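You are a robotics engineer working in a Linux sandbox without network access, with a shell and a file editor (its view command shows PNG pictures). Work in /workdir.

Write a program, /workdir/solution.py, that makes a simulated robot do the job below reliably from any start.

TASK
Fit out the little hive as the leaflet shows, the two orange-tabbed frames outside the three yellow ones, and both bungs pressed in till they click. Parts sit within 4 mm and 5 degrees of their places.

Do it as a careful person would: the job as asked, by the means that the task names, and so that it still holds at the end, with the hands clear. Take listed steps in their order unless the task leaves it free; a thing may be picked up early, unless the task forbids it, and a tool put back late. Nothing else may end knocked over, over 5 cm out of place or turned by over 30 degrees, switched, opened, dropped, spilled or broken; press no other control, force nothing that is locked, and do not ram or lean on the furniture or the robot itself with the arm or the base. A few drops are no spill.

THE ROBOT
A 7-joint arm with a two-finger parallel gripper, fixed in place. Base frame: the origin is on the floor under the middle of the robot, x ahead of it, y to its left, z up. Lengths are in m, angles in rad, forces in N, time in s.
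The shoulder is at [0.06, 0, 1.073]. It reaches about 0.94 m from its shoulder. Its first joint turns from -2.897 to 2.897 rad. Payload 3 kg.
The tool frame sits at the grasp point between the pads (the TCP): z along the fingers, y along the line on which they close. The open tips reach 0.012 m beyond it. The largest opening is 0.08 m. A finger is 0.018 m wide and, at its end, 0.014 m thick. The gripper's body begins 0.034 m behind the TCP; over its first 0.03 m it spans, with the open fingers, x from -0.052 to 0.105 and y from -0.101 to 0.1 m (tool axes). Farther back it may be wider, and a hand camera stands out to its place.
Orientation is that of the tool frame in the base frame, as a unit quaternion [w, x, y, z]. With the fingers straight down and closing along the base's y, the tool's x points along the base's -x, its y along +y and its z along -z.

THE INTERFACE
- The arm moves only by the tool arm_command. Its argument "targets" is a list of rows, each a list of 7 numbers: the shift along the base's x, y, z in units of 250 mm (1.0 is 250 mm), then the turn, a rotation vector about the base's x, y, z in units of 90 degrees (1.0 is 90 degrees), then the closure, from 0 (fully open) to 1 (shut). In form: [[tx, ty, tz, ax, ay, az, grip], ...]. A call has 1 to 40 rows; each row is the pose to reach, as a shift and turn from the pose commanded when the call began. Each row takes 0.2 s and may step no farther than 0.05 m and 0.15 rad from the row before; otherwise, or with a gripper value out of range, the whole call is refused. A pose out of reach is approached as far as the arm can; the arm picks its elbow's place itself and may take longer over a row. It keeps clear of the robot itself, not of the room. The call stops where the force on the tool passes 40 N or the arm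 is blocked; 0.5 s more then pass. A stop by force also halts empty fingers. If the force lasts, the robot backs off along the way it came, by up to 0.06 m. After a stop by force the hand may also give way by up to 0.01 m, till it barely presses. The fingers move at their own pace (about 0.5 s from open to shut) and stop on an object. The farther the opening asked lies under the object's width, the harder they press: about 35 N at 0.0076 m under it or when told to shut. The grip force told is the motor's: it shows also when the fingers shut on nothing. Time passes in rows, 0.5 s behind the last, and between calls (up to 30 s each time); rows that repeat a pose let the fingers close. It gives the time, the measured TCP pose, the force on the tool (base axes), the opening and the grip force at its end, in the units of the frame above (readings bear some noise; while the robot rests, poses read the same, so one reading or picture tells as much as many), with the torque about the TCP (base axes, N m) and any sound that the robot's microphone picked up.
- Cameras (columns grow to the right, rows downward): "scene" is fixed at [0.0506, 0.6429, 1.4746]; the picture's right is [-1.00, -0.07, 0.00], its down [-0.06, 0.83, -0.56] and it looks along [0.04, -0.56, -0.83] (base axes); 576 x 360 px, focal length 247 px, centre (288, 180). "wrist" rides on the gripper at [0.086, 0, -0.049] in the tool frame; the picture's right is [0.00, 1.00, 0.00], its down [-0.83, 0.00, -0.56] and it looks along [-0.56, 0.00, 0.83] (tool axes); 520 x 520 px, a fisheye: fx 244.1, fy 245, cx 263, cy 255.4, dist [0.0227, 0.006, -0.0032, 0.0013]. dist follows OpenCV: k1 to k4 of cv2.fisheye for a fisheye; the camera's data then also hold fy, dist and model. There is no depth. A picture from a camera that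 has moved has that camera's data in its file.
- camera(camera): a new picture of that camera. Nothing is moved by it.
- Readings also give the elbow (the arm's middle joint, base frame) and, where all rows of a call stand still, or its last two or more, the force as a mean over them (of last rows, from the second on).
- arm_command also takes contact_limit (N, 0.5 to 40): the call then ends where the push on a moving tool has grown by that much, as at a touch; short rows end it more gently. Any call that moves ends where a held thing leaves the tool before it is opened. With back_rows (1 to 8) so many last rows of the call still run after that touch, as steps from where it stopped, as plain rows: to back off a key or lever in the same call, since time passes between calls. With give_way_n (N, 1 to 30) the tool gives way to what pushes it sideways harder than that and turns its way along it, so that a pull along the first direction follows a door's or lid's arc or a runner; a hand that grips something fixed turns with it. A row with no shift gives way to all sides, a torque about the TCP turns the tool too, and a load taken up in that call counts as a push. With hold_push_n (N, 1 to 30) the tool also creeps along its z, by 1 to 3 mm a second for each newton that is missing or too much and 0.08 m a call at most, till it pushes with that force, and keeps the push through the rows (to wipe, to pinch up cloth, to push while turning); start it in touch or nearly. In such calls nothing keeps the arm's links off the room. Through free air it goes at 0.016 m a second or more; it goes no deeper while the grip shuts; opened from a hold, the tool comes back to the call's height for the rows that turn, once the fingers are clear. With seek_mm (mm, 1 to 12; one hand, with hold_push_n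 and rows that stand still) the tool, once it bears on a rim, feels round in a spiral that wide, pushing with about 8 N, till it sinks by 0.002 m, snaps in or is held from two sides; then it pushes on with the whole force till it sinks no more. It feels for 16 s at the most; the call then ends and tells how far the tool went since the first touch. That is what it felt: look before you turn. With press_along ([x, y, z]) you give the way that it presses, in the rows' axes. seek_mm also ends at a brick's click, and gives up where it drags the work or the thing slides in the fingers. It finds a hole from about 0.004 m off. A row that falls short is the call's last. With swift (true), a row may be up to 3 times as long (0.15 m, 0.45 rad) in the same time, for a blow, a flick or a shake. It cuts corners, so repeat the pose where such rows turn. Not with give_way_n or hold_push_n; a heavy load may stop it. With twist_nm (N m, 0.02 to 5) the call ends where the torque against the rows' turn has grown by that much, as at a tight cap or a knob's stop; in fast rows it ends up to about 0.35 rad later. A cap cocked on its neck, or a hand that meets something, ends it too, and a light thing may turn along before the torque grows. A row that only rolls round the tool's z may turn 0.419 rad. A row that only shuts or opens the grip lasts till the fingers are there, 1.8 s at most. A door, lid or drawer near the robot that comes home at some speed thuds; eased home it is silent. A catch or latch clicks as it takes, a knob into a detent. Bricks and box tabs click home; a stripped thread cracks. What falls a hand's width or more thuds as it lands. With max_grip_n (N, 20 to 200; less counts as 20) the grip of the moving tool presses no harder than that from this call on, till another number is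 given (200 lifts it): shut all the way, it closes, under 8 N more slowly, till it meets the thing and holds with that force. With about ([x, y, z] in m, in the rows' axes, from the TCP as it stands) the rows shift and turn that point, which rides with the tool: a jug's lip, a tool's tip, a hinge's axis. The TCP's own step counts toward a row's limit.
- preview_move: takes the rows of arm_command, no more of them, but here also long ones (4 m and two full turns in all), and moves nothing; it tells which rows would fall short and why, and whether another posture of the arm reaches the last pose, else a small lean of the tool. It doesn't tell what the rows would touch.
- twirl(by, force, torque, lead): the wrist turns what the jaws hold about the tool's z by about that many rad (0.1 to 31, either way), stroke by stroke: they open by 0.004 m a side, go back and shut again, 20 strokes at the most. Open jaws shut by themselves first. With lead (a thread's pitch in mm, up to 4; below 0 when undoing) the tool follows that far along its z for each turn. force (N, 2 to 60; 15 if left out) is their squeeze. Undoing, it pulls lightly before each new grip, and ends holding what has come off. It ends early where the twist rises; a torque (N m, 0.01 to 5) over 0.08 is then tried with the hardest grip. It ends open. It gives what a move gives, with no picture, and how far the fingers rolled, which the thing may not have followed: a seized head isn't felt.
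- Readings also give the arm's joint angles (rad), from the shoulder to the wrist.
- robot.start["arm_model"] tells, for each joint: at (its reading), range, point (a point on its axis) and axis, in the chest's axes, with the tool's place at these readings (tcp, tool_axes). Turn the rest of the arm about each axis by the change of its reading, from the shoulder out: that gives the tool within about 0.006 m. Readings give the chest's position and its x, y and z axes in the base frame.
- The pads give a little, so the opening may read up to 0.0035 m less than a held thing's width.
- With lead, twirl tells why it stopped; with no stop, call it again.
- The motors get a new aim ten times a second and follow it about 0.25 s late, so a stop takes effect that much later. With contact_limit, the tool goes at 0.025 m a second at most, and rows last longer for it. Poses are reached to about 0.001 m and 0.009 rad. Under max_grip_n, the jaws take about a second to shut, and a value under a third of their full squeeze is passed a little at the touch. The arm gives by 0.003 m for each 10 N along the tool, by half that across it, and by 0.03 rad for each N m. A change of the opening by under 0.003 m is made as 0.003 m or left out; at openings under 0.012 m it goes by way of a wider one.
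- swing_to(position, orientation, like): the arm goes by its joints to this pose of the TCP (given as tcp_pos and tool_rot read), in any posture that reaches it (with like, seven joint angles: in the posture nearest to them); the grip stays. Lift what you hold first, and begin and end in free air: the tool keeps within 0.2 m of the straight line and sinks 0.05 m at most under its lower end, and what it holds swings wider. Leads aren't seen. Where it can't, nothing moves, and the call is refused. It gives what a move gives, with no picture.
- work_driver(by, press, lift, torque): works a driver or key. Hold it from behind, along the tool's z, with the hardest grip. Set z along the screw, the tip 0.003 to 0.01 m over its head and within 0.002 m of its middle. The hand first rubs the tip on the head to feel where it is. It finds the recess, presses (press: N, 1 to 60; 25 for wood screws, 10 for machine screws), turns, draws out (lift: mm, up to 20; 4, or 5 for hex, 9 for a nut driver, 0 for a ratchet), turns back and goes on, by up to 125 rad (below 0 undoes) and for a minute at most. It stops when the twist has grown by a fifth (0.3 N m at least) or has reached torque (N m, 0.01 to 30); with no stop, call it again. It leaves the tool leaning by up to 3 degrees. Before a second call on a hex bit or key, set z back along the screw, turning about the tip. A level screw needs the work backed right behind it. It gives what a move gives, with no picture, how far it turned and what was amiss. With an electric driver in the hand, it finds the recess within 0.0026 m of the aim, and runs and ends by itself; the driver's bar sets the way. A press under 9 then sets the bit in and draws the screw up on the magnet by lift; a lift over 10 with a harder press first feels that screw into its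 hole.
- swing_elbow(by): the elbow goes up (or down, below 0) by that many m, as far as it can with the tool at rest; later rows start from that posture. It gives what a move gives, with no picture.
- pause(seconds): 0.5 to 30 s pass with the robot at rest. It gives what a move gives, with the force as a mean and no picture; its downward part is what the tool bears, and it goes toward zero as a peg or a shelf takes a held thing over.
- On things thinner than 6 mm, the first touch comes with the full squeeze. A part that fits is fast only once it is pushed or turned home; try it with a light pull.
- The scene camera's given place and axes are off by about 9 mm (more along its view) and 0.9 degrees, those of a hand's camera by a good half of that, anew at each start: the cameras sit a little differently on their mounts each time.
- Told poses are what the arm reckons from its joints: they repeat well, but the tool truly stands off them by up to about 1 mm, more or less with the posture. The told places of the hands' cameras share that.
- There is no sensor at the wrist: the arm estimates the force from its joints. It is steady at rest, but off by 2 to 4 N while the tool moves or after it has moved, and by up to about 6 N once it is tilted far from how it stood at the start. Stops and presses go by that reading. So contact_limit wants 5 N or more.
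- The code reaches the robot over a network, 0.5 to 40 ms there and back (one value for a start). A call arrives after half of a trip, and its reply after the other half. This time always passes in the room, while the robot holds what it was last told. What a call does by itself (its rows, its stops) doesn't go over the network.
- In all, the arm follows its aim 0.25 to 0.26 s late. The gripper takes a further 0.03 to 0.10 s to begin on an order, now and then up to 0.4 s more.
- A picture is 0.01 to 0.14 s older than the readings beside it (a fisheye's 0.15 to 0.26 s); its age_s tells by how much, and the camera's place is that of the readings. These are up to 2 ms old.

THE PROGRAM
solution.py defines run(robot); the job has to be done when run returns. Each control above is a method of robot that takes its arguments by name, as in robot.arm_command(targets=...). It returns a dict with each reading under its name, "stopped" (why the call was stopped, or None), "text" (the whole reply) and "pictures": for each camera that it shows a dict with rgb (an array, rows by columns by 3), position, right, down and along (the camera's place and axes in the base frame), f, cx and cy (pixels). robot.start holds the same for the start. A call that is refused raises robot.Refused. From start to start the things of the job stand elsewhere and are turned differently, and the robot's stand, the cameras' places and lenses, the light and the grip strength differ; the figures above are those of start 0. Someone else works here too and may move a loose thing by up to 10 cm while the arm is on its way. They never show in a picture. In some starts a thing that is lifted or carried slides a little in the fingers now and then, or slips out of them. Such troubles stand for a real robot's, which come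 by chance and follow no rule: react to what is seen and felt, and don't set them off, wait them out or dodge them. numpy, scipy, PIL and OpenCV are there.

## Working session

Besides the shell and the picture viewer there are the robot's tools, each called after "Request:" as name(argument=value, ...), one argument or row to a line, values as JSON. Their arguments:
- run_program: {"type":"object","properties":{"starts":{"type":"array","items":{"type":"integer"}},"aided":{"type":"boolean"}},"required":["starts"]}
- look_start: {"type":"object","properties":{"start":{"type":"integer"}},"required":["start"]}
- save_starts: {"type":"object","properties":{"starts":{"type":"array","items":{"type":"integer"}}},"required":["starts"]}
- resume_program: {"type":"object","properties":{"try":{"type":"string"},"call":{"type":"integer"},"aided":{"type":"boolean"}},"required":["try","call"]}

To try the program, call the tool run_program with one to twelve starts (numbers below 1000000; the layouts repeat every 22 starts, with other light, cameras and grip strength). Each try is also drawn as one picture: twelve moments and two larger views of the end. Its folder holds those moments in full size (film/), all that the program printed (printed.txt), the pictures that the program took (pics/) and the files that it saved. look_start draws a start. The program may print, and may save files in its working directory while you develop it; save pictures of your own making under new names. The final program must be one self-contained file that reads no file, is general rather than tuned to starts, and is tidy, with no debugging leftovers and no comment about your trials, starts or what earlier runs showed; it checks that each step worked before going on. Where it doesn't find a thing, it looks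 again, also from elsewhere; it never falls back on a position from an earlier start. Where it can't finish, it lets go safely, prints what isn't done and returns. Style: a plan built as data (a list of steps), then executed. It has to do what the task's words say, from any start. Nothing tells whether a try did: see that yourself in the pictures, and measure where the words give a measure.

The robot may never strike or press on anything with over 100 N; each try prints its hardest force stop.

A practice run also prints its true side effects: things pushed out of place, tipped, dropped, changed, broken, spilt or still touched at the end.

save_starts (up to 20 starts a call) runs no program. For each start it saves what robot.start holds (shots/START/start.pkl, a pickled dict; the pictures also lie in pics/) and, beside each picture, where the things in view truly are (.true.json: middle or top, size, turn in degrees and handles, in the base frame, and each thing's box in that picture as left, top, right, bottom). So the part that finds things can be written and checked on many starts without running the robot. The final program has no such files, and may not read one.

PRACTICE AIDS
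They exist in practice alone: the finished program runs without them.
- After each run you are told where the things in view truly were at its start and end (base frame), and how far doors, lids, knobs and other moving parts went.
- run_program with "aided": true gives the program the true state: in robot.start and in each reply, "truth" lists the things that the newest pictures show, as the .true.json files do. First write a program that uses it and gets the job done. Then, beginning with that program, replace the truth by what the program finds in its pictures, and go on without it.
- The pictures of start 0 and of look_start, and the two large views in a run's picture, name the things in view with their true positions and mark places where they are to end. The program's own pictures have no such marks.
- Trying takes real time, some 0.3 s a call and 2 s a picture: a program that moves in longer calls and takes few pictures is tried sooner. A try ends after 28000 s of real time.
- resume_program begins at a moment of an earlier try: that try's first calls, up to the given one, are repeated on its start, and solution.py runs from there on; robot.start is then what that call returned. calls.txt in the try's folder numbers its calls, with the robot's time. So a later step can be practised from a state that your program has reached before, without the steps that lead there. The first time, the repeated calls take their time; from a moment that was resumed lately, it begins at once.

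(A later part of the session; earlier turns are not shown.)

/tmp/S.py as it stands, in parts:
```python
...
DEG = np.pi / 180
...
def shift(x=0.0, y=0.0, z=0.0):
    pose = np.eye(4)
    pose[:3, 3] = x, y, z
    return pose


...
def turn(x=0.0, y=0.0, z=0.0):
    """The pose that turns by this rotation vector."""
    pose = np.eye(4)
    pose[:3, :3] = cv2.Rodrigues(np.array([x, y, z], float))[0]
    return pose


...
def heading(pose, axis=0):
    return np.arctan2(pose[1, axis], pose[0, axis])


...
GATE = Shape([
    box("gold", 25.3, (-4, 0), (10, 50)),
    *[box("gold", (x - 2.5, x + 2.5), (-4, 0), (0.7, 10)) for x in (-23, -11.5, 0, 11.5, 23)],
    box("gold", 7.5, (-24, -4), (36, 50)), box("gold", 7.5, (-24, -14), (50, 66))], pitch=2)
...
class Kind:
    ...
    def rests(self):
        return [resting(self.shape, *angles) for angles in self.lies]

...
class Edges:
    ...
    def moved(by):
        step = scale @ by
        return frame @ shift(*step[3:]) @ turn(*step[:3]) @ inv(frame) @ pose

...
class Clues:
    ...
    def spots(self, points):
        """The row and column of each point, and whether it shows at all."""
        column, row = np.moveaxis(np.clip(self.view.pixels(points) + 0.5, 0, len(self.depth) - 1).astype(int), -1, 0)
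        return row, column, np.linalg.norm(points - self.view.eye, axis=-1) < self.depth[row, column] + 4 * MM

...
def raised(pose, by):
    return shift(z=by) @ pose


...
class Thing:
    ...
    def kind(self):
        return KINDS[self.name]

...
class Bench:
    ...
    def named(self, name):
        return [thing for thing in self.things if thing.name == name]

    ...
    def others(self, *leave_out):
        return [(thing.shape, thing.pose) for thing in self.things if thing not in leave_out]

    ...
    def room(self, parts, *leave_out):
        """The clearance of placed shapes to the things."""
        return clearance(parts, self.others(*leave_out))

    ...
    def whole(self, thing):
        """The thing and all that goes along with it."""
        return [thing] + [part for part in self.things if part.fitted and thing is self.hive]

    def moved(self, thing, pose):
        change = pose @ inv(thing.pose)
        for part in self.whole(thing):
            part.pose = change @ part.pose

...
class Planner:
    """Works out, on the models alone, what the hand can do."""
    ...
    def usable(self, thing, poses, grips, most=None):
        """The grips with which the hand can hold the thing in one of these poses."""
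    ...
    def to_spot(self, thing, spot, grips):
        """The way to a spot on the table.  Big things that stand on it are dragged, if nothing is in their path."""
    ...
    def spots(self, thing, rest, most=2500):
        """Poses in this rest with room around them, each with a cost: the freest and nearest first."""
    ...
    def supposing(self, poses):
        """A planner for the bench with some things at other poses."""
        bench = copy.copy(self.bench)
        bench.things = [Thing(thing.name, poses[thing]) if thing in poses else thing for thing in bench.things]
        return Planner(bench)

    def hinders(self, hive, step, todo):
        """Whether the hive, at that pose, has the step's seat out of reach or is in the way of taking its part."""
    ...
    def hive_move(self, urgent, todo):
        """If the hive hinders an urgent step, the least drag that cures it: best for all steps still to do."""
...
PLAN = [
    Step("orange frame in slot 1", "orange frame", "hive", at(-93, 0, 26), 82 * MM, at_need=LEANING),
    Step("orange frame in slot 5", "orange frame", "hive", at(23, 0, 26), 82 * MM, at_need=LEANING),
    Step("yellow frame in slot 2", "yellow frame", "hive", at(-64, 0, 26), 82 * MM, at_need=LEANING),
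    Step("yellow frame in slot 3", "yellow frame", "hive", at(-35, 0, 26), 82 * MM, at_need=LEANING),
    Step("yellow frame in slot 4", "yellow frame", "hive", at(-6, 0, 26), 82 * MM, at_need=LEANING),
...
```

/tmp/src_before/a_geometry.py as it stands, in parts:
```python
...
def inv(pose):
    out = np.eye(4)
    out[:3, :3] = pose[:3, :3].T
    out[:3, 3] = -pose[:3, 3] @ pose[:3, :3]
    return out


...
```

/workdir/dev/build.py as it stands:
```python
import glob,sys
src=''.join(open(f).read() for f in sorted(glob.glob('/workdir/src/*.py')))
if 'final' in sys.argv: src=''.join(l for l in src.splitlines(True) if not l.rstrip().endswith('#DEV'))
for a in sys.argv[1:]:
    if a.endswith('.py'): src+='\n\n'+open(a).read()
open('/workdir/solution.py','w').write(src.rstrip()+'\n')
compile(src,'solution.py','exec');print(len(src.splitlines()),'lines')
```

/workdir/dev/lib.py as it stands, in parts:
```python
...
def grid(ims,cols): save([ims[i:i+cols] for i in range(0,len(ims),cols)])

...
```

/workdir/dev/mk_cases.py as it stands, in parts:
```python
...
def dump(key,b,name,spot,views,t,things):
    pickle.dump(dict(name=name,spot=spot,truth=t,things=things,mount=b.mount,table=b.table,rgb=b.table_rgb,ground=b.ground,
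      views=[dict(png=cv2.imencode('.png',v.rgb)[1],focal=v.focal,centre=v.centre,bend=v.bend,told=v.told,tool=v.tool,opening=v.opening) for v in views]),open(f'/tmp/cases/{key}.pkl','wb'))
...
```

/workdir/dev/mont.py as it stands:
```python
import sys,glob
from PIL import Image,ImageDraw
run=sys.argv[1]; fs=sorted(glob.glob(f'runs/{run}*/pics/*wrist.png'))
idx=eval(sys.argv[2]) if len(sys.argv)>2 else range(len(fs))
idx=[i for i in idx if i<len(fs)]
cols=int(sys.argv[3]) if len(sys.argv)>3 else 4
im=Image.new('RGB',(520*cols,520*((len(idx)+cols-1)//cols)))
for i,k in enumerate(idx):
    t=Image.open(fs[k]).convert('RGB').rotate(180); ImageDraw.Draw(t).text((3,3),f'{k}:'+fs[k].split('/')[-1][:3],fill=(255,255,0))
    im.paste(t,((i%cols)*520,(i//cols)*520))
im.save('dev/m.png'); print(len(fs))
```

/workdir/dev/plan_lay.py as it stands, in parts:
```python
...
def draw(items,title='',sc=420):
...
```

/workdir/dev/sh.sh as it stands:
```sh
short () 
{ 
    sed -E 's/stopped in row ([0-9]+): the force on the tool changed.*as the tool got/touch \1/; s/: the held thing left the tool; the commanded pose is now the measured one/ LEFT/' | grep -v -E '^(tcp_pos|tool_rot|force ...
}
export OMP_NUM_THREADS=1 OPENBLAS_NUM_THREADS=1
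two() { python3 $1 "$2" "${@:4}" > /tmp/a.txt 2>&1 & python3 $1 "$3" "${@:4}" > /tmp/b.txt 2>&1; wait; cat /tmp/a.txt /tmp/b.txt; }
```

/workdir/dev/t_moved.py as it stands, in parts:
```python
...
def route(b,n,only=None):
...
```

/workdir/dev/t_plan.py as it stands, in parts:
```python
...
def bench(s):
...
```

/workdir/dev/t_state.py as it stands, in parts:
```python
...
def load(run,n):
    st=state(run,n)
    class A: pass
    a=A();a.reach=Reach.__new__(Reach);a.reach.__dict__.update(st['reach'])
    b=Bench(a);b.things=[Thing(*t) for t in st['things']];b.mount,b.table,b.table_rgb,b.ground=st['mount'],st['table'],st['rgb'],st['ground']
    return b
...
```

View /workdir/dev/m.png

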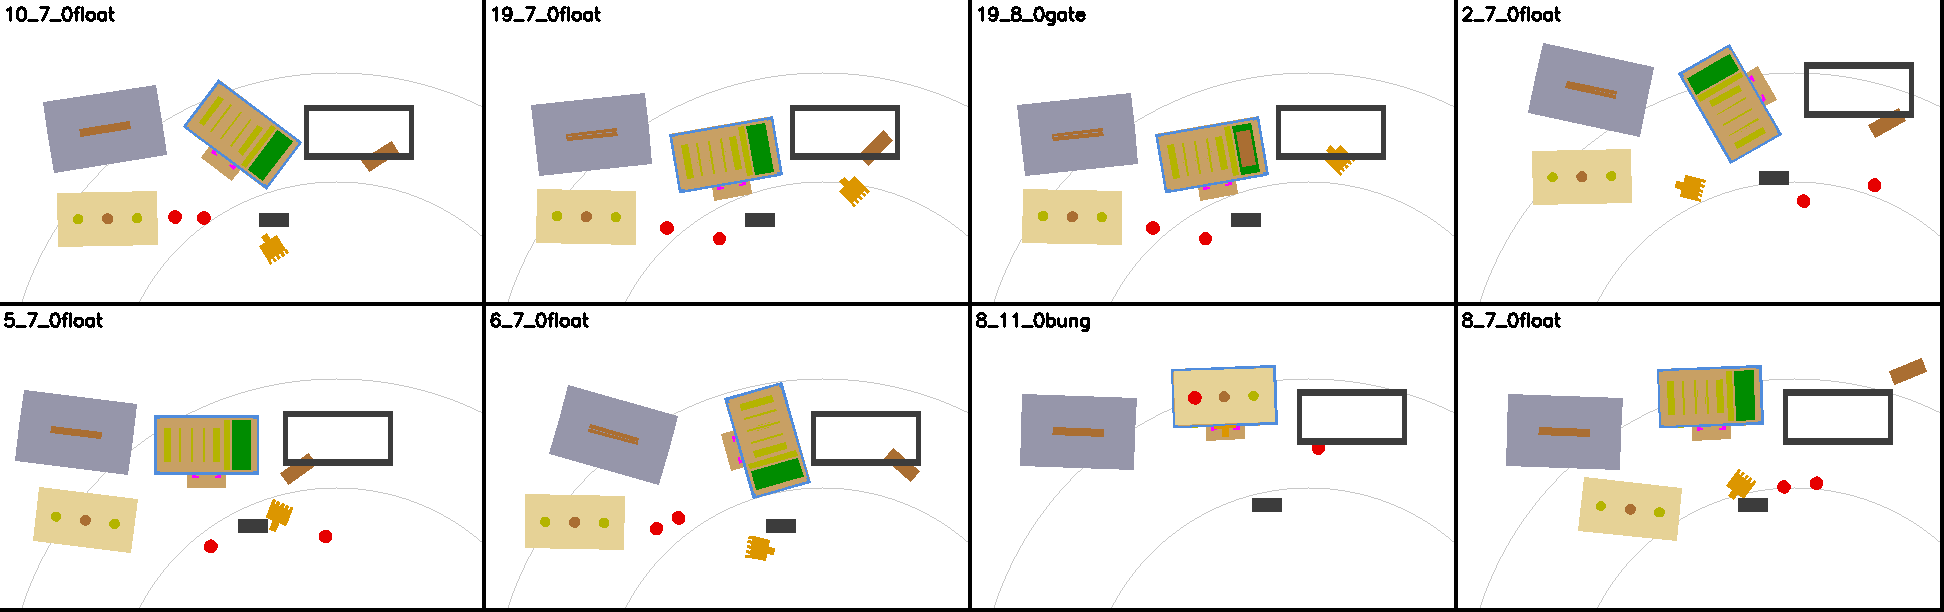

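```bash
cd /workdir; python3 dev/resume.py 025_start56 11; tail -3 runs/025_start56/calls.txt
```

```text
2199 lines
025_start56 340
391 761.0 s camera
392 771.6 s arm_command
393 772.7 s arm_command
```

Request:
resume_program(
  try="025_start56",
  call=391,
)

```text
start 56: the program ran to its end; ended at 960 s after 113 calls; force stops 0; side effects: none; picture: runs/026_start56/film.png
truly, at the start (base frame, m): hive box middle [0.779, 0.223, 0.805], turned 94.0 degrees; full comb frame middle [0.755, -0.074, 0.797], turned -90.0 degrees; wax sheet frame middle [0.755, 0.04, 0.797], turned -90.0 degrees; wax sheet frame middle [0.755, -0.036, 0.797], turned -90.0 degrees; wax sheet frame middle [0.755, -0.15, 0.797], turned -90.0 degrees; full comb frame middle [0.755, -0.112, 0.797], turned -90.0 degrees; queen excluder grid middle [0.755, 0.002, 0.794], turned -90.0 degrees; green feeder middle [0.609, 0.084, 0.766], turned 21.0 degrees; cork float middle [0.586, -0.056, 0.763], turned 67.0 degrees; entrance gate middle [0.492, 0.143, 0.749], turned -2.0 degrees; crown board middle [0.574, 0.568, 0.754], turned 86.0 degrees; hive roof middle [0.764, 0.51, 0.777], turned -96.0 degrees; red bung middle [0.579, 0.207, 0.751], turned -78.0 degrees; red bung middle [0.58, 0.267, 0.751], turned 165.0 degrees
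truly, at the end (base frame, m): hive box middle [0.758, 0.219, 0.805], turned 93.0 degrees; hive roof middle [0.741, 0.218, 0.896], turned -87.0 degrees; hive leaflet middle [1.011, 0.438, 0.873], turned -82.0 degrees
The hive is fitted out.
```

```bash
cd /workdir; source dev/sh.sh; cat runs/026_start56/log.txt | short 170; python3 dev/resume.py 025_start55 6 9
```

```text
== second bung pressed in 761.0
  way bung True False 0.0 0.11 30.0 46.0 [720.3, 289.86, 863.56] 0.11 True
   confirm bung 0.22 0.0 [1.7, -0.7, 0.0, 0.0, 0.0, 0.0]
   confirm bung 0.21 0.0 [4.1, 1.5, 0.0, 0.0, 0.0, 0.0]
   search bung [118.84, 118.71, 118.46, 118.24, 118.12, 117.17, 115.84, 115.75] [[629.0, 235.0, 752.0]]
   seen bung 0.62 0.97 [629.4, 235.15, 751.85] 0.0
  way hive False True 0.11 0.0 24.0 40.0 [744.02, 219.17, 740.35] 0.0 False
   confirm hive 0.82 0.84 [0.6, 0.7, -0.0, 0.0, 0.0, 0.3]
   grip 22.6 44.4 [0.1, -0.3, -0.5, 0.2, -0.2, 0.0]
   dragged [-0.2, 1.8, -0.2, -0.3, -0.2, -0.3] [-6.3, 0.4, 0.6] 22.6
   confirm hive 0.73 0.91 [-0.6, 1.4, -0.0, -0.0, -0.0, -0.0]
  way bung True False 20.0 20.0 30.0 46.0 [736.13, 289.88, 863.35] 0.0 True
   confirm bung 0.67 0.94 [0.1, 0.2, -0.0, 0.0, -0.0, -0.0]
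   grip 28.5 43.8 [-0.3, 0.2, 0.2, -0.3, -0.3, 0.0]
   in hand [0.74, 0.74] [-0.6, 1.1, -0.5, 0.0, 0.6, -0.0]
   confirm crown board 0.79 0.48 [-0.7, -1.0, 0.0, 0.0, -0.0, -0.2]
   stop: touch 7 [] [0.3, 1.0, 2.2] [-0.19, 0.13, 0.09]
   left [0.0, 0.0, 0.0] 6.56 [0.3, 1.0, 2.2] [-0.19, 0.13, 0.09]
   stop: touch 17 ['heard: snap'] [-0.9, -1.2, 4.6] [-0.05, 0.1, 0.18]
   pressed 0.16 True
   confirm crown board 0.72 0.4 [0.8, 0.2, 0.0, -0.0, 0.0, 0.1]
   sits bung 0.68 [0.6, -0.2, -0.1, -0.1, -0.5, 0.0]
== roof on top 869.2
  way roof False True 15.0 15.0 19.19 35.19 [660.0, 500.0, 740.35] 0.0 True
   confirm roof 0.81 0.67 [-0.1, -0.1, 0.0, 0.0, 0.0, -0.1]
   lengthwise [16.0, -4.0, 13.0, 17.0, 22.0, 39.0, 187.0, 187.0, -62.0, -63.0, -69.0, -70.0, -67.0] 0.2
   grip 17.9 17.9 [-0.2, -0.7, -1.7, -0.3, 0.0, 0.1]
   dragged [-0.2, -1.3, -0.3, -0.0, 0.0, 0.1] [2.8, -0.4, 5.5] 17.9
   confirm roof 0.81 0.86 [-0.1, 1.1, 0.0, -0.0, 0.0, -0.3]
  way roof True False 0.0 0.0 16.0 32.0 [740.37, 218.85, 858.35] 0.0 True
   confirm hive 0.7 0.84 [0.2, -0.4, 0.0, -0.0, -0.0, -0.3]
   confirm roof 0.8 0.67 [-0.3, -0.6, 0.0, -0.0, 0.0, -0.1]
   confirm roof 0.83 0.76 [-0.3, 0.5, 0.0, 0.0, -0.0, 0.1]
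   lengthwise [73.0, 71.0, 78.0, 88.0, 105.0, 146.0, 190.0, 164.0, 131.0, 66.0, 35.0, -36.0, -58.0] 1.43
   grip 16.0 44.6 [-0.3, 0.5, -0.2, -0.2, 0.0, -0.0]
   in hand [0.59, 0.64] [0.1, 0.3, 0.6, -0.5, -0.0, -0.1]
   left [0.0, 0.0, 0.0] 0.42 [0.1, 0.0, 2.7] [-0.07, 0.13, 0.07]
   sits roof 0.68 [0.0, 1.4, 0.3, -0.2, -0.1, -0.0]
2199 lines
025_start55 151
```

Request:
resume_program(
  try="025_start55",
  call=151,
)

```text
start 55: the program ran to its end; ended at 607 s after 148 calls; force stops 0; side effects: none; picture: runs/027_start55/film.png
truly, at the start (base frame, m): hive box middle [0.812, 0.218, 0.805], turned 8.0 degrees; full comb frame middle [0.805, -0.024, 0.797], turned -90.0 degrees; wax sheet frame middle [0.805, 0.09, 0.797], turned -90.0 degrees; wax sheet frame middle [0.805, 0.014, 0.797], turned -90.0 degrees; wax sheet frame middle [0.805, -0.1, 0.797], turned -90.0 degrees; full comb frame middle [0.805, -0.062, 0.797], turned -90.0 degrees; queen excluder grid middle [0.805, 0.052, 0.794], turned -90.0 degrees; green feeder middle [0.863, -0.197, 0.766], turned 116.0 degrees; cork float middle [0.609, -0.144, 0.763], turned 152.0 degrees; entrance gate middle [0.631, 0.057, 0.752], turned -140.0 degrees; crown board middle [0.602, 0.635, 0.754], turned -90.0 degrees; hive roof middle [0.777, 0.544, 0.777], turned -90.0 degrees; red bung middle [0.616, 0.325, 0.751], turned 52.0 degrees; red bung middle [0.586, 0.256, 0.751], turned -143.0 degrees
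truly, at the end (base frame, m): hive box middle [0.797, 0.24, 0.805], turned -7.0 degrees; full comb frame middle [0.708, 0.267, 0.813], turned 173.0 degrees; wax sheet frame middle [0.794, 0.256, 0.813], turned -7.0 degrees; wax sheet frame middle [0.765, 0.26, 0.813], turned -6.0 degrees; wax sheet frame middle [0.736, 0.263, 0.813], turned -7.0 degrees; full comb frame middle [0.822, 0.253, 0.813], turned -7.0 degrees; queen excluder grid middle [0.847, 0.25, 0.81], turned 173.0 degrees; green feeder middle [0.882, 0.245, 0.834], turned 173.0 degrees; cork float middle [0.881, 0.245, 0.835], turned -7.0 degrees; entrance gate middle [0.788, 0.173, 0.787], turned -7.0 degrees; crown board middle [0.602, 0.635, 0.754], turned -90.0 degrees; hive roof middle [0.777, 0.544, 0.777], turned -90.0 degrees; red bung middle [0.616, 0.325, 0.751], turned 52.0 degrees; red bung middle [0.586, 0.256, 0.751], turned -143.0 degrees; hive leaflet middle [1.0, 0.577, 0.873], turned -91.0 degrees
The hive is fitted out.
```

```bash
cd /workdir; source dev/sh.sh; grep -a -E "==|way|dragged|TROUBLE|left" runs/027_start55/log.txt | short 170; python3 dev/resume.py 025_start59 12
```

```text
== feeder behind the grid 324.5
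  way hive False True 0.0 0.0 11.0 27.0 [761.97, 255.88, 740.28] 0.0 True
   dragged [-1.5, -0.6, -0.2, 0.0, 0.0, 0.5] [5.5, -1.5, -1.1] 10.9
  way feeder True False 15.0 15.0 24.0 40.0 [846.0, 243.36, 808.28] 0.0 True
   left [0.0, 0.0, 0.0] 26.87 [2.3, 0.7, 2.0] [-0.31, 0.26, 0.38]
   left [0.0, 0.0, 0.0] 26.44 [3.1, 0.4, 1.6] [-0.29, 0.28, 0.31]
   left [0.0, 1.4, 0.0] -1.01 [5.1, 0.4, 2.3] [-0.16, 0.19, 0.39]
== float in the feeder 410.1
  way float True False 15.0 15.0 12.0 28.0 [845.5, 243.28, 812.28] 0.0 True
   left [0.0, 0.0, 0.0] 0.32 [1.5, 0.5, 3.1] [-0.12, 0.38, 0.28]
== gate in front of the entrance 451.6
  way hive False True 0.0 0.0 11.0 27.0 [802.06, 255.87, 740.28] 0.0 True
   dragged [2.2, -0.7, -0.0, 0.0, 0.2, -0.4] [-2.9, -0.9, 0.9] 10.9
  way gate False False 15.0 14.0 51.0 67.0 [622.35, -6.92, 743.82] 61.0 True
  way gate True False 56.0 2.5 15.0 31.0 [790.59, 185.43, 771.78] 2.5 True
   left [0.0, 0.0, 0.0] 17.97 [1.8, 1.2, 0.3] [-0.35, 0.25, 0.21]
   left [0.0, 0.0, 0.0] 17.79 [1.4, 0.4, -0.6] [-0.07, 0.26, 0.28]
   left [0.0, 1.4, 0.0] 0.01 [2.0, 0.5, -1.6] [-0.3, 0.26, 0.25]
2199 lines
025_start59 326
```

Request:
resume_program(
  try="025_start59",
  call=326,
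)

```text
start 59: the program ran to its end; ended at 845 s after 90 calls; force stops 0; side effects: none; picture: runs/028_start59/film.png
truly, at the start (base frame, m): hive box middle [0.703, 0.192, 0.805], turned -176.0 degrees; full comb frame middle [0.705, -0.124, 0.797], turned -90.0 degrees; wax sheet frame middle [0.705, -0.01, 0.797], turned -90.0 degrees; wax sheet frame middle [0.705, -0.086, 0.797], turned -90.0 degrees; wax sheet frame middle [0.705, -0.2, 0.797], turned -90.0 degrees; full comb frame middle [0.705, -0.162, 0.797], turned -90.0 degrees; queen excluder grid middle [0.705, -0.048, 0.794], turned -90.0 degrees; green feeder middle [0.487, -0.008, 0.766], turned -102.0 degrees; cork float middle [0.591, -0.073, 0.763], turned 10.0 degrees; entrance gate middle [0.468, -0.128, 0.752], turned 59.0 degrees; crown board middle [0.502, 0.458, 0.754], turned -94.0 degrees; hive roof middle [0.704, 0.543, 0.777], turned -100.0 degrees; red bung middle [0.524, 0.169, 0.751], turned 31.0 degrees; red bung middle [0.586, 0.014, 0.751], turned 100.0 degrees
truly, at the end (base frame, m): hive box middle [0.701, 0.192, 0.805], turned -177.0 degrees; entrance gate middle [0.696, 0.259, 0.787], turned -177.0 degrees; hive roof middle [0.701, 0.176, 0.896], turned 3.0 degrees; hive leaflet middle [0.975, 0.381, 0.873], turned -94.0 degrees
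roof on top: the roof is no longer where it was
The hive is fitted out.
```

```bash
cd /workdir; source dev/sh.sh; cat runs/028_start59/log.txt | short 170; python3 dev/build.py; rm -rf /tmp/src_029; cp -r src /tmp/src_029
```

```text
== roof on top 686.3
  way roof True False 20.0 20.0 16.0 32.0 [701.38, 174.39, 857.95] 0.0 True
   confirm hive 0.82 0.87 [-0.0, 0.2, 0.0, 0.0, 0.0, 0.1]
   confirm roof 0.71 0.92 [0.3, 0.0, 0.0, 0.0, 0.0, 0.0]
   confirm roof 0.77 0.92 [-0.2, 0.1, 0.0, 0.0, 0.0, -0.1]
   lengthwise [44.0, 51.0, 54.0, 28.0, 14.0, 44.0, 53.0, 36.0, 49.0, 38.0, 165.0, 216.0, 213.0] 60.93
  TROUBLE the roof is no longer where it was
   search roof [901.35, 900.91, 900.88, 900.77, 900.76, 900.64, 900.53, 900.44] [[721.0, 599.0, 776.0]]
   seen roof 0.75 0.95 [720.59, 599.49, 776.95] 0.0
  way roof False True 21.48 21.48 17.81 33.81 [660.0, 520.0, 739.95] 0.0 True
   confirm roof 0.86 0.91 [0.6, 0.4, 0.0, 0.0, -0.0, 0.0]
   lengthwise [3.0, 13.0, 47.0, 55.0, 58.0, 44.0, 225.0, -8.0, -11.0, -91.0, -88.0, -88.0, -73.0] 0.52
   grip 17.2 17.1 [0.2, -0.3, 0.2, -0.7, -0.2, 0.3]
   dragged [-0.5, -0.3, -0.3, -0.0, -0.0, -0.0] [3.7, 1.7, 2.9] 17.2
   confirm roof 0.82 0.9 [0.5, -1.1, -0.0, -0.0, 0.0, -0.2]
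  way roof True False 10.0 10.0 16.0 32.0 [701.42, 174.22, 857.95] 0.0 True
   confirm hive 0.82 0.87 [-0.2, 0.0, 0.0, 0.0, 0.0, 0.0]
   confirm roof 0.81 0.76 [-0.6, -0.2, -0.0, -0.0, 0.0, -0.2]
   confirm roof 0.83 0.88 [0.3, 0.5, 0.0, 0.0, -0.0, 0.1]
   lengthwise [40.0, 42.0, 51.0, 45.0, 50.0, 73.0, 158.0, 123.0, 94.0, 45.0, -55.0, -69.0, -76.0] 1.7
   grip 15.8 37.2 [-0.0, -0.4, 0.2, 0.0, -0.0, -0.1]
   in hand [0.78, 0.77] [-1.3, 1.3, 0.2, 0.0, -0.1, 0.1]
   left [0.0, 0.0, 0.0] 0.59 [-0.4, -0.1, 1.9] [-0.09, 0.0, 0.02]
   sits roof 0.74 [2.1, -0.1, 0.7, 0.0, -0.2, 0.1]
2178 lines
```

Request:
run_program(
  starts=[62,63,64,65,66,67,68,69,70,71],
)

```text
start 62: the program did not end by itself; ended at 37 s after 25 calls; force stops 0; side effects: none; picture: runs/029_start62/film.png
truly, at the start (base frame, m): hive box middle [0.701, 0.279, 0.805], turned -92.0 degrees; full comb frame middle [0.705, -0.024, 0.797], turned -90.0 degrees; wax sheet frame middle [0.705, 0.09, 0.797], turned -90.0 degrees; wax sheet frame middle [0.705, 0.014, 0.797], turned -90.0 degrees; wax sheet frame middle [0.705, -0.1, 0.797], turned -90.0 degrees; full comb frame middle [0.705, -0.062, 0.797], turned -90.0 degrees; queen excluder grid middle [0.705, 0.052, 0.794], turned -90.0 degrees; green feeder middle [0.53, 0.021, 0.766], turned -153.0 degrees; cork float middle [0.442, 0.178, 0.763], turned 2.0 degrees; entrance gate middle [0.515, -0.16, 0.752], turned 168.0 degrees; crown board middle [0.511, 0.59, 0.754], turned -96.0 degrees; hive roof middle [0.692, 0.643, 0.777], turned -89.0 degrees; red bung middle [0.552, 0.317, 0.751], turned 156.0 degrees; red bung middle [0.555, 0.258, 0.751], turned 118.0 degrees
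truly, at the end (base frame, m): hive box middle [0.701, 0.279, 0.805], turned -92.0 degrees; full comb frame middle [0.705, -0.024, 0.797], turned -90.0 degrees; wax sheet frame middle [0.705, 0.09, 0.797], turned -90.0 degrees; wax sheet frame middle [0.705, 0.014, 0.797], turned -90.0 degrees; wax sheet frame middle [0.705, -0.1, 0.797], turned -90.0 degrees; full comb frame middle [0.705, -0.062, 0.797], turned -90.0 degrees; queen excluder grid middle [0.705, 0.052, 0.794], turned -90.0 degrees; green feeder middle [0.53, 0.021, 0.766], turned -153.0 degrees; cork float middle [0.442, 0.178, 0.763], turned 2.0 degrees; entrance gate middle [0.515, -0.16, 0.752], turned 168.0 degrees; crown board middle [0.511, 0.59, 0.754], turned -96.0 degrees; hive roof middle [0.692, 0.643, 0.777], turned -89.0 degrees; red bung middle [0.552, 0.317, 0.751], turned 156.0 degrees; red bung middle [0.555, 0.258, 0.751], turned 118.0 degrees

start 63: the program ran to its end; ended at 766 s after 394 calls; force stops 0; side effects: none; picture: runs/029_start63/film.png
truly, at the start (base frame, m): hive box middle [0.636, 0.226, 0.805], turned -80.0 degrees; full comb frame middle [0.705, -0.074, 0.797], turned -90.0 degrees; wax sheet frame middle [0.705, 0.04, 0.797], turned -90.0 degrees; wax sheet frame middle [0.705, -0.036, 0.797], turned -90.0 degrees; wax sheet frame middle [0.705, -0.15, 0.797], turned -90.0 degrees; full comb frame middle [0.705, -0.112, 0.797], turned -90.0 degrees; queen excluder grid middle [0.705, 0.002, 0.794], turned -90.0 degrees; green feeder middle [0.57, 0.017, 0.766], turned 83.0 degrees; cork float middle [0.584, -0.182, 0.763], turned -135.0 degrees; entrance gate middle [0.569, -0.071, 0.752], turned 135.0 degrees; crown board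 middle [0.504, 0.561, 0.754], turned -91.0 degrees; hive roof middle [0.699, 0.548, 0.777], turned -84.0 degrees; red bung middle [0.477, 0.369, 0.751], turned -77.0 degrees; red bung middle [0.452, 0.244, 0.751], turned -135.0 degrees
truly, at the end (base frame, m): hive box middle [0.636, 0.224, 0.805], turned -80.0 degrees; entrance gate middle [0.569, 0.212, 0.787], turned -80.0 degrees; hive roof middle [0.651, 0.228, 0.896], turned 100.0 degrees; hive leaflet middle [0.958, 0.395, 0.873], turned -79.0 degrees
float in the feeder: the fingers missed the float
The hive is fitted out.

start 64: the program ran to its end; ended at 725 s after 354 calls; force stops 0; side effects: none; picture: runs/029_start64/film.png
truly, at the start (base frame, m): hive box middle [0.559, 0.344, 0.805], turned 86.0 degrees; full comb frame middle [0.655, 0.026, 0.797], turned -90.0 degrees; wax sheet frame middle [0.655, 0.14, 0.797], turned -90.0 degrees; wax sheet frame middle [0.655, 0.064, 0.797], turned -90.0 degrees; wax sheet frame middle [0.655, -0.05, 0.797], turned -90.0 degrees; full comb frame middle [0.655, -0.012, 0.797], turned -90.0 degrees; queen excluder grid middle [0.655, 0.102, 0.794], turned -90.0 degrees; green feeder middle [0.512, 0.126, 0.766], turned -110.0 degrees; cork float middle [0.512, 0.018, 0.763], turned 0.0 degrees; entrance gate middle [0.384, 0.082, 0.752], turned 29.0 degrees; crown board middle [0.479, 0.706, 0.754], turned -84.0 degrees; hive roof middle [0.68, 0.656, 0.777], turned -101.0 degrees; red bung middle [0.463, 0.53, 0.751], turned -51.0 degrees; red bung middle [0.707, 0.336, 0.751], turned 93.0 degrees
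truly, at the end (base frame, m): hive box middle [0.559, 0.344, 0.805], turned 85.0 degrees; hive roof middle [0.544, 0.345, 0.896], turned -95.0 degrees
The hive is fitted out.

start 65: the program ran to its end; ended at 576 s after 269 calls; force stops 0; side effects: none; picture: runs/029_start65/film.png
truly, at the start (base frame, m): hive box middle [0.625, 0.302, 0.805], turned 95.0 degrees; full comb frame middle [0.655, -0.024, 0.797], turned -90.0 degrees; wax sheet frame middle [0.655, 0.09, 0.797], turned -90.0 degrees; wax sheet frame middle [0.655, 0.014, 0.797], turned -90.0 degrees; wax sheet frame middle [0.655, -0.1, 0.797], turned -90.0 degrees; full comb frame middle [0.655, -0.062, 0.797], turned -90.0 degrees; queen excluder grid middle [0.655, 0.052, 0.794], turned -90.0 degrees; green feeder middle [0.491, -0.099, 0.766], turned -21.0 degrees; cork float middle [0.619, -0.176, 0.763], turned 126.0 degrees; entrance gate middle [0.479, 0.237, 0.751], turned -139.0 degrees; crown board middle [0.446, 0.622, 0.754], turned -91.0 degrees; hive roof middle [0.64, 0.598, 0.777], turned -88.0 degrees; red bung middle [0.435, 0.338, 0.751], turned -95.0 degrees; red bung middle [0.475, 0.063, 0.751], turned 90.0 degrees
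truly, at the end (base frame, m): hive box middle [0.639, 0.3, 0.805], turned 95.0 degrees; full comb frame middle [0.621, 0.322, 0.813], turned 95.0 degrees; wax sheet frame middle [0.624, 0.293, 0.813], turned 95.0 degrees; wax sheet frame middle [0.627, 0.264, 0.813], turned 95.0 degrees; wax sheet frame middle [0.629, 0.235, 0.813], turned -85.0 degrees; full comb frame middle [0.632, 0.206, 0.813], turned 95.0 degrees; queen excluder grid middle [0.619, 0.346, 0.81], turned 95.0 degrees; green feeder middle [0.617, 0.381, 0.834], turned -85.0 degrees; cork float middle [0.616, 0.381, 0.835], turned 95.0 degrees; entrance gate middle [0.498, 0.274, 0.752], turned 20.0 degrees; crown board middle [0.446, 0.622, 0.754], turned -91.0 degrees; hive roof middle [0.64, 0.598, 0.777], turned -88.0 degrees; red bung middle [0.435, 0.338, 0.751], turned -95.0 degrees; red bung middle [0.475, 0.063, 0.751], turned 90.0 degrees
gate in front of the entrance: stopped in row 6: the held thing left the tool; the commanded pose is now the measured one
Stopped: there is no way to bring the gate to its place.
Not done: gate in front of the entrance; crown board on the hive; first bung pressed in; second bung pressed in; roof on top.

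start 66: the program ran to its end; ended at 734 s after 368 calls; force stops 0; side effects: none; picture: runs/029_start66/film.png
truly, at the start (base frame, m): hive box middle [0.759, 0.25, 0.805], turned -3.0 degrees; full comb frame middle [0.755, -0.074, 0.797], turned -90.0 degrees; wax sheet frame middle [0.755, 0.04, 0.797], turned -90.0 degrees; wax sheet frame middle [0.755, -0.036, 0.797], turned -90.0 degrees; wax sheet frame middle [0.755, -0.15, 0.797], turned -90.0 degrees; full comb frame middle [0.755, -0.112, 0.797], turned -90.0 degrees; queen excluder grid middle [0.755, 0.002, 0.794], turned -90.0 degrees; green feeder middle [0.619, 0.045, 0.766], turned -127.0 degrees; cork float middle [0.569, -0.111, 0.763], turned 32.0 degrees; entrance gate middle [0.524, 0.234, 0.752], turned 4.0 degrees; crown board middle [0.576, 0.543, 0.754], turned -103.0 degrees; hive roof middle [0.779, 0.512, 0.777], turned -96.0 degrees; red bung middle [0.586, 0.234, 0.751], turned -172.0 degrees; red bung middle [0.542, 0.32, 0.751], turned 178.0 degrees
truly, at the end (base frame, m): hive box middle [0.76, 0.25, 0.805], turned -3.0 degrees; hive roof middle [0.762, 0.266, 0.896], turned -3.0 degrees; hive leaflet middle [1.043, 0.517, 0.873], turned -86.0 degrees
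The hive is fitted out.

start 67: the program ran to its end; ended at 757 s after 356 calls; force stops 0; side effects: none; picture: runs/029_start67/film.png
truly, at the start (base frame, m): hive box middle [0.711, 0.224, 0.805], turned -88.0 degrees; full comb frame middle [0.705, -0.124, 0.797], turned -90.0 degrees; wax sheet frame middle [0.705, -0.01, 0.797], turned -90.0 degrees; wax sheet frame middle [0.705, -0.086, 0.797], turned -90.0 degrees; wax sheet frame middle [0.705, -0.2, 0.797], turned -90.0 degrees; full comb frame middle [0.705, -0.162, 0.797], turned -90.0 degrees; queen excluder grid middle [0.705, -0.048, 0.794], turned -90.0 degrees; green feeder middle [0.525, -0.04, 0.766], turned -90.0 degrees; cork float middle [0.583, -0.214, 0.763], turned 106.0 degrees; entrance gate middle [0.557, 0.034, 0.752], turned -26.0 degrees; crown board middle [0.515, 0.54, 0.754], turned -82.0 degrees; hive roof middle [0.703, 0.519, 0.777], turned -87.0 degrees; red bung middle [0.478, 0.221, 0.751], turned 95.0 degrees; red bung middle [0.675, 0.042, 0.751], turned -69.0 degrees
truly, at the end (base frame, m): hive box middle [0.664, 0.261, 0.805], turned -154.0 degrees; entrance gate middle [0.634, 0.322, 0.787], turned -154.0 degrees; hive roof middle [0.671, 0.246, 0.896], turned -154.0 degrees; hive leaflet middle [0.937, 0.498, 0.873], turned -95.0 degrees
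The hive is fitted out.

start 68: the program ran to its end; ended at 726 s after 369 calls; force stops 0; side effects: none; picture: runs/029_start68/film.png
truly, at the start (base frame, m): hive box middle [0.78, 0.138, 0.805], turned 30.0 degrees; full comb frame middle [0.805, -0.174, 0.797], turned -90.0 degrees; wax sheet frame middle [0.805, -0.06, 0.797], turned -90.0 degrees; wax sheet frame middle [0.805, -0.136, 0.797], turned -90.0 degrees; wax sheet frame middle [0.805, -0.25, 0.797], turned -90.0 degrees; full comb frame middle [0.805, -0.212, 0.797], turned -90.0 degrees; queen excluder grid middle [0.805, -0.098, 0.794], turned -90.0 degrees; green feeder middle [0.635, -0.081, 0.766], turned 153.0 degrees; cork float middle [0.679, -0.246, 0.763], turned 30.0 degrees; entrance gate middle [0.573, 0.249, 0.752], turned 166.0 degrees; crown board middle [0.599, 0.505, 0.754], turned -89.0 degrees; hive roof middle [0.806, 0.483, 0.777], turned -102.0 degrees; red bung middle [0.541, -0.023, 0.751], turned 3.0 degrees; red bung middle [0.579, -0.192, 0.751], turned -128.0 degrees
truly, at the end (base frame, m): hive box middle [0.781, 0.139, 0.805], turned 30.0 degrees; hive roof middle [0.773, 0.152, 0.896], turned -150.0 degrees; hive leaflet middle [1.075, 0.326, 0.873], turned -82.0 degrees
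The hive is fitted out.

start 69: the program ran to its end; ended at 890 s after 450 calls; force stops 0; side effects: none; picture: runs/029_start69/film.png
truly, at the start (base frame, m): hive box middle [0.751, 0.115, 0.805], turned 8.0 degrees; full comb frame middle [0.755, -0.174, 0.797], turned -90.0 degrees; wax sheet frame middle [0.755, -0.06, 0.797], turned -90.0 degrees; wax sheet frame middle [0.755, -0.136, 0.797], turned -90.0 degrees; wax sheet frame middle [0.755, -0.25, 0.797], turned -90.0 degrees; full comb frame middle [0.755, -0.212, 0.797], turned -90.0 degrees; queen excluder grid middle [0.755, -0.098, 0.794], turned -90.0 degrees; green feeder middle [0.63, -0.141, 0.766], turned 35.0 degrees; cork float middle [0.535, -0.27, 0.763], turned -157.0 degrees; entrance gate middle [0.539, 0.174, 0.752], turned -11.0 degrees; crown board middle [0.555, 0.471, 0.754], turned 77.0 degrees; hive roof middle [0.746, 0.448, 0.777], turned -91.0 degrees; red bung middle [0.482, 0.064, 0.751], turned -96.0 degrees; red bung middle [0.532, -0.025, 0.751], turned -148.0 degrees
truly, at the end (base frame, m): hive box middle [0.742, 0.16, 0.805], turned 8.0 degrees; entrance gate middle [0.751, 0.093, 0.787], turned 8.0 degrees; hive roof middle [0.739, 0.175, 0.896], turned 8.0 degrees; hive leaflet middle [0.977, 0.456, 0.873], turned -94.0 degrees
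orange frame in slot 5: stopped in row 4: the held thing left the tool; the commanded pose is now the measured one
gate in front of the entrance: the gate slipped out of the fingers
The hive is fitted out.

start 70: the program ran to its end; ended at 775 s after 377 calls; force stops 0; side effects: none; picture: runs/029_start70/film.png
truly, at the start (base frame, m): hive box middle [0.686, 0.118, 0.805], turned 177.0 degrees; full comb frame middle [0.705, -0.124, 0.797], turned -90.0 degrees; wax sheet frame middle [0.705, -0.01, 0.797], turned -90.0 degrees; wax sheet frame middle [0.705, -0.086, 0.797], turned -90.0 degrees; wax sheet frame middle [0.705, -0.2, 0.797], turned -90.0 degrees; full comb frame middle [0.705, -0.162, 0.797], turned -90.0 degrees; queen excluder grid middle [0.705, -0.048, 0.794], turned -90.0 degrees; green feeder middle [0.553, -0.052, 0.766], turned 117.0 degrees; cork float middle [0.549, -0.153, 0.763], turned 121.0 degrees; entrance gate middle [0.502, 0.275, 0.752], turned 12.0 degrees; crown board middle [0.512, 0.481, 0.754], turned -94.0 degrees; hive roof middle [0.713, 0.544, 0.777], turned -76.0 degrees; red bung middle [0.656, 0.273, 0.751], turned 111.0 degrees; red bung middle [0.595, 0.285, 0.751], turned 163.0 degrees
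truly, at the end (base frame, m): hive box middle [0.684, 0.117, 0.805], turned 177.0 degrees; entrance gate middle [0.686, 0.185, 0.787], turned 177.0 degrees; hive roof middle [0.683, 0.101, 0.896], turned 177.0 degrees; hive leaflet middle [0.978, 0.372, 0.873], turned -97.0 degrees
The hive is fitted out.

start 71: the program ran to its end; ended at 717 s after 355 calls; force stops 0; side effects: none; picture: runs/029_start71/film.png
truly, at the start (base frame, m): hive box middle [0.673, 0.308, 0.805], turned -90.0 degrees; full comb frame middle [0.705, -0.024, 0.797], turned -90.0 degrees; wax sheet frame middle [0.705, 0.09, 0.797], turned -90.0 degrees; wax sheet frame middle [0.705, 0.014, 0.797], turned -90.0 degrees; wax sheet frame middle [0.705, -0.1, 0.797], turned -90.0 degrees; full comb frame middle [0.705, -0.062, 0.797], turned -90.0 degrees; queen excluder grid middle [0.705, 0.052, 0.794], turned -90.0 degrees; green feeder middle [0.572, -0.105, 0.766], turned -164.0 degrees; cork float middle [0.592, 0.117, 0.763], turned -144.0 degrees; entrance gate middle [0.517, 0.139, 0.749], turned -112.0 degrees; crown board middle [0.51, 0.597, 0.754], turned 83.0 degrees; hive roof middle [0.719, 0.619, 0.777], turned -97.0 degrees; red bung middle [0.471, 0.025, 0.751], turned -23.0 degrees; red bung middle [0.448, 0.298, 0.751], turned 22.0 degrees
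truly, at the end (base frame, m): hive box middle [0.674, 0.307, 0.805], turned -90.0 degrees; entrance gate middle [0.606, 0.307, 0.787], turned -90.0 degrees; hive roof middle [0.69, 0.307, 0.896], turned -90.0 degrees; hive leaflet middle [0.985, 0.457, 0.873], turned -94.0 degrees
The hive is fitted out.
```

```bash
cd /workdir; source dev/sh.sh; cat runs/029_start62/log.txt runs/029_start62/printed.txt | short; tail -3 runs/029_start62/calls.txt; ls runs/029_start62; dmesg 2>/dev/null | tail -5; grep -a -A200 "== gate" runs/029_start65/log.txt | short 190
```

```text
hive [0.61, 0.55, 0.33, 0.32, 0.07]
crown board [0.76, 0.43, 0.39, 0.22, 0.14]
roof [0.63, 0.62, 0.62, 0.29, 0.29]
orange frame [0.4, 0.34, 0.21, 0.21, 0.2, 0.18, 0.16]
yellow frame [0.42, 0.39, 0.39, 0.17, 0.15, 0.15, 0.14, 0.13, 0.13]
grid [0.5, 0.49, 0.15, 0.11, 0.04, 0.01, 0.01, 0.0, 0.0, 0.0]
feeder [0.59, 0.59, 0.59, 0.16, 0.12]
float [0.64, 0.64, 0.31, 0.16, 0.15]
bung [0.68, 0.68, 0.16, 0.11, 0.1, 0.08, 0.06]
holder [0.61, 0.59, 0.42, 0.22, 0.21]
23 35.6 s swing_to
24 37.1 s arm_command
25 37.2 s camera
calls.txt
film
film.png
log.txt
pics
printed.txt
solution.py
== gate in front of the entrance 421.4
  way hive False True 0.0 0.0 11.0 27.0 [624.06, 298.63, 740.59] 0.0 True
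   confirm hive 0.65 0.8 [-0.1, 0.5, 0.0, 0.0, 0.0, -0.0]
   grip 10.9 32.2 [-0.3, -0.4, -0.2, -0.1, 0.2, -0.1]
   dragged [-1.7, 1.8, -0.1, 0.0, 0.0, -0.1] [-4.4, 1.3, 0.8] 10.9
   confirm hive 0.69 0.89 [-0.0, -0.3, 0.0, 0.0, 0.0, 0.0]
  way gate False False 22.74 16.0 15.0 31.0 [502.78, -106.56, 744.13] 61.0 True
   confirm gate 0.84 0.97 [-0.1, 0.2, -0.5, 0.1, 0.3, 0.1]
   grip 15.5 31.8 [0.1, 0.7, -0.1, -0.0, -0.2, 0.1]
   stop: stopped in row 6 LEFT [] [0.7, -2.2, -2.3] [0.02, 0.0, 0.04]
  TROUBLE stopped in row 6 LEFT
   search gate [603.31, 602.97, 602.53, 601.89, 601.79, 601.63, 601.58, 601.48] [[496.0, 275.0, 753.0]]
   seen gate 0.7 0.96 [496.52, 275.33, 752.59] 90.0
   search gate [660.0, 658.67, 658.67, 658.52, 658.26, 657.92, 657.69, 657.55] [[496.0, 275.0, 753.0]]
   seen gate 0.73 0.98 [496.56, 275.37, 752.59] 90.0
   confirm hive 0.71 0.91 [-0.2, 0.1, 0.0, 0.0, 0.0, 0.0]
   confirm bung 0.63 0.95 [0.5, -0.2, 0.0, 0.0, 0.0, 0.0]
```

```bash
cd /workdir; ls runs/029_start65/pics | grep wrist.png | tail -20 | tr '\n' ' '; python3 dev/mont.py 029_start65 'range(len(fs)-14,len(fs)-6)' 4
```

```text
216_wrist.png 224_wrist.png 233_wrist.png 235_wrist.png 247_wrist.png 251_wrist.png 263_wrist.png 266_wrist.png 269_wrist.png 272_wrist.png 275_wrist.png 279_wrist.png 284_wrist.png 287_wrist.png 290_wrist.png 293_wrist.png 295_wrist.png 300_wrist.png 302_wrist.png 306_wrist.png 54
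```

View /workdir/dev/m.png

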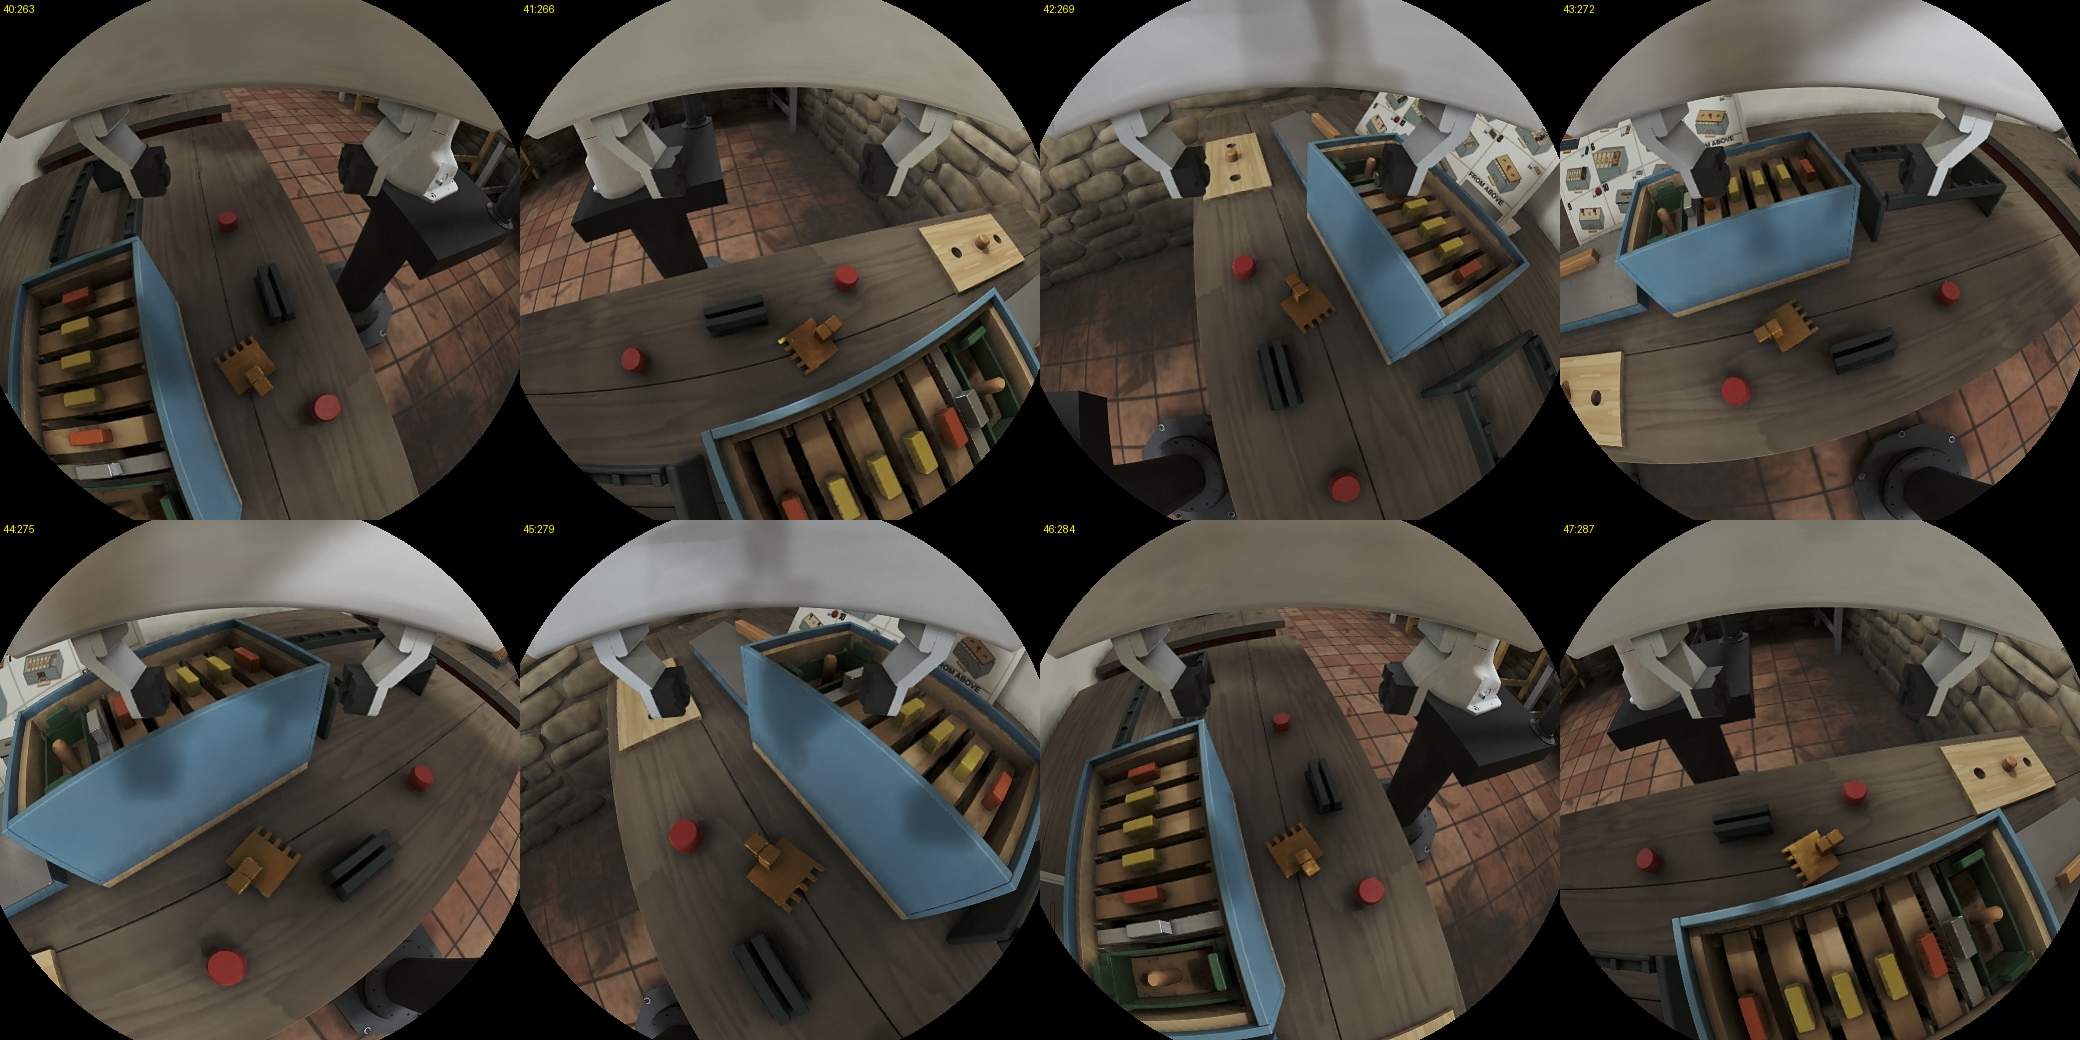

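```bash
cd /workdir; source dev/sh.sh; cat > dev/t_65.py <<'EOF'
import sys;sys.path.insert(0,'/workdir/dev')
from t_moved import *
from plan_lay import draw
st=pickle.load(open('runs/029_start65/state8.pkl','rb'))
b=bench(65%22);b.things=[Thing(*t) for t in st['things']];b.table=st['table'];b.ground=st['ground'];b.arm.reach.__dict__.update(st['reach'])
h=b.hive;b.moved(h,shift(.6238,.2985,b.table)@turn(z=95*DEG))
g=b.named('gate')[0];g.pose=shift(.4965,.2753,.7526)@turn(z=20*DEG)@turn(x=-90*DEG)@shift(*-GATE.middle)
pickle.dump(([(x.name,x.pose,x.fitted) for x in b.things],8,b.things.index(g)),open('/tmp/stuck_21_8_65.pkl','wb'))
P=Planner(b);s=PLAN[8];print(b.room([(GATE,g.pose)],g),P.hinders(h.pose,s,PLAN[8:]),len(P.usable(g,[g.pose],g.kind.grips)),len(P.usable(g,[g.pose],g.kind.all_grips)))
t0=time.time();print(P.hive_move([s],PLAN[8:]),time.time()-t0)
n=0;ims=[draw(b.others())]
for _,spot in P.spots(h,raised(h.kind.rests[0],b.table)):
    w=P.to_spot(h,spot,h.kind.grips);n+=1
    if w and n<400:
        poses={t:spot@inv(h.pose)@t.pose for t in b.whole(h)};Q=P.supposing(poses)
        print(n,spot[:2,3].round(2),round(heading(spot)/DEG),P.hinders(spot,s,PLAN[8:]),len(Q.usable(g,[g.pose],g.kind.grips,1)),end=' | ')
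print(n);print(route(b,8))
grid(ims,2)
EOF
python3 dev/t_65.py | cut -c1-3000
```

```text
0.015 True 0 0
None 2.339463233947754
1 [0.62 0.3 ] 95 True 0 | 2 [0.62 0.28] 95 True 0 | 3 [0.62 0.32] 95 True 0 | 4 [0.62 0.3 ] 80 True 0 | 5 [0.6  0.29] 110 True 0 | 6 [0.62 0.28] 80 True 0 | 6
('STUCK', False)
```

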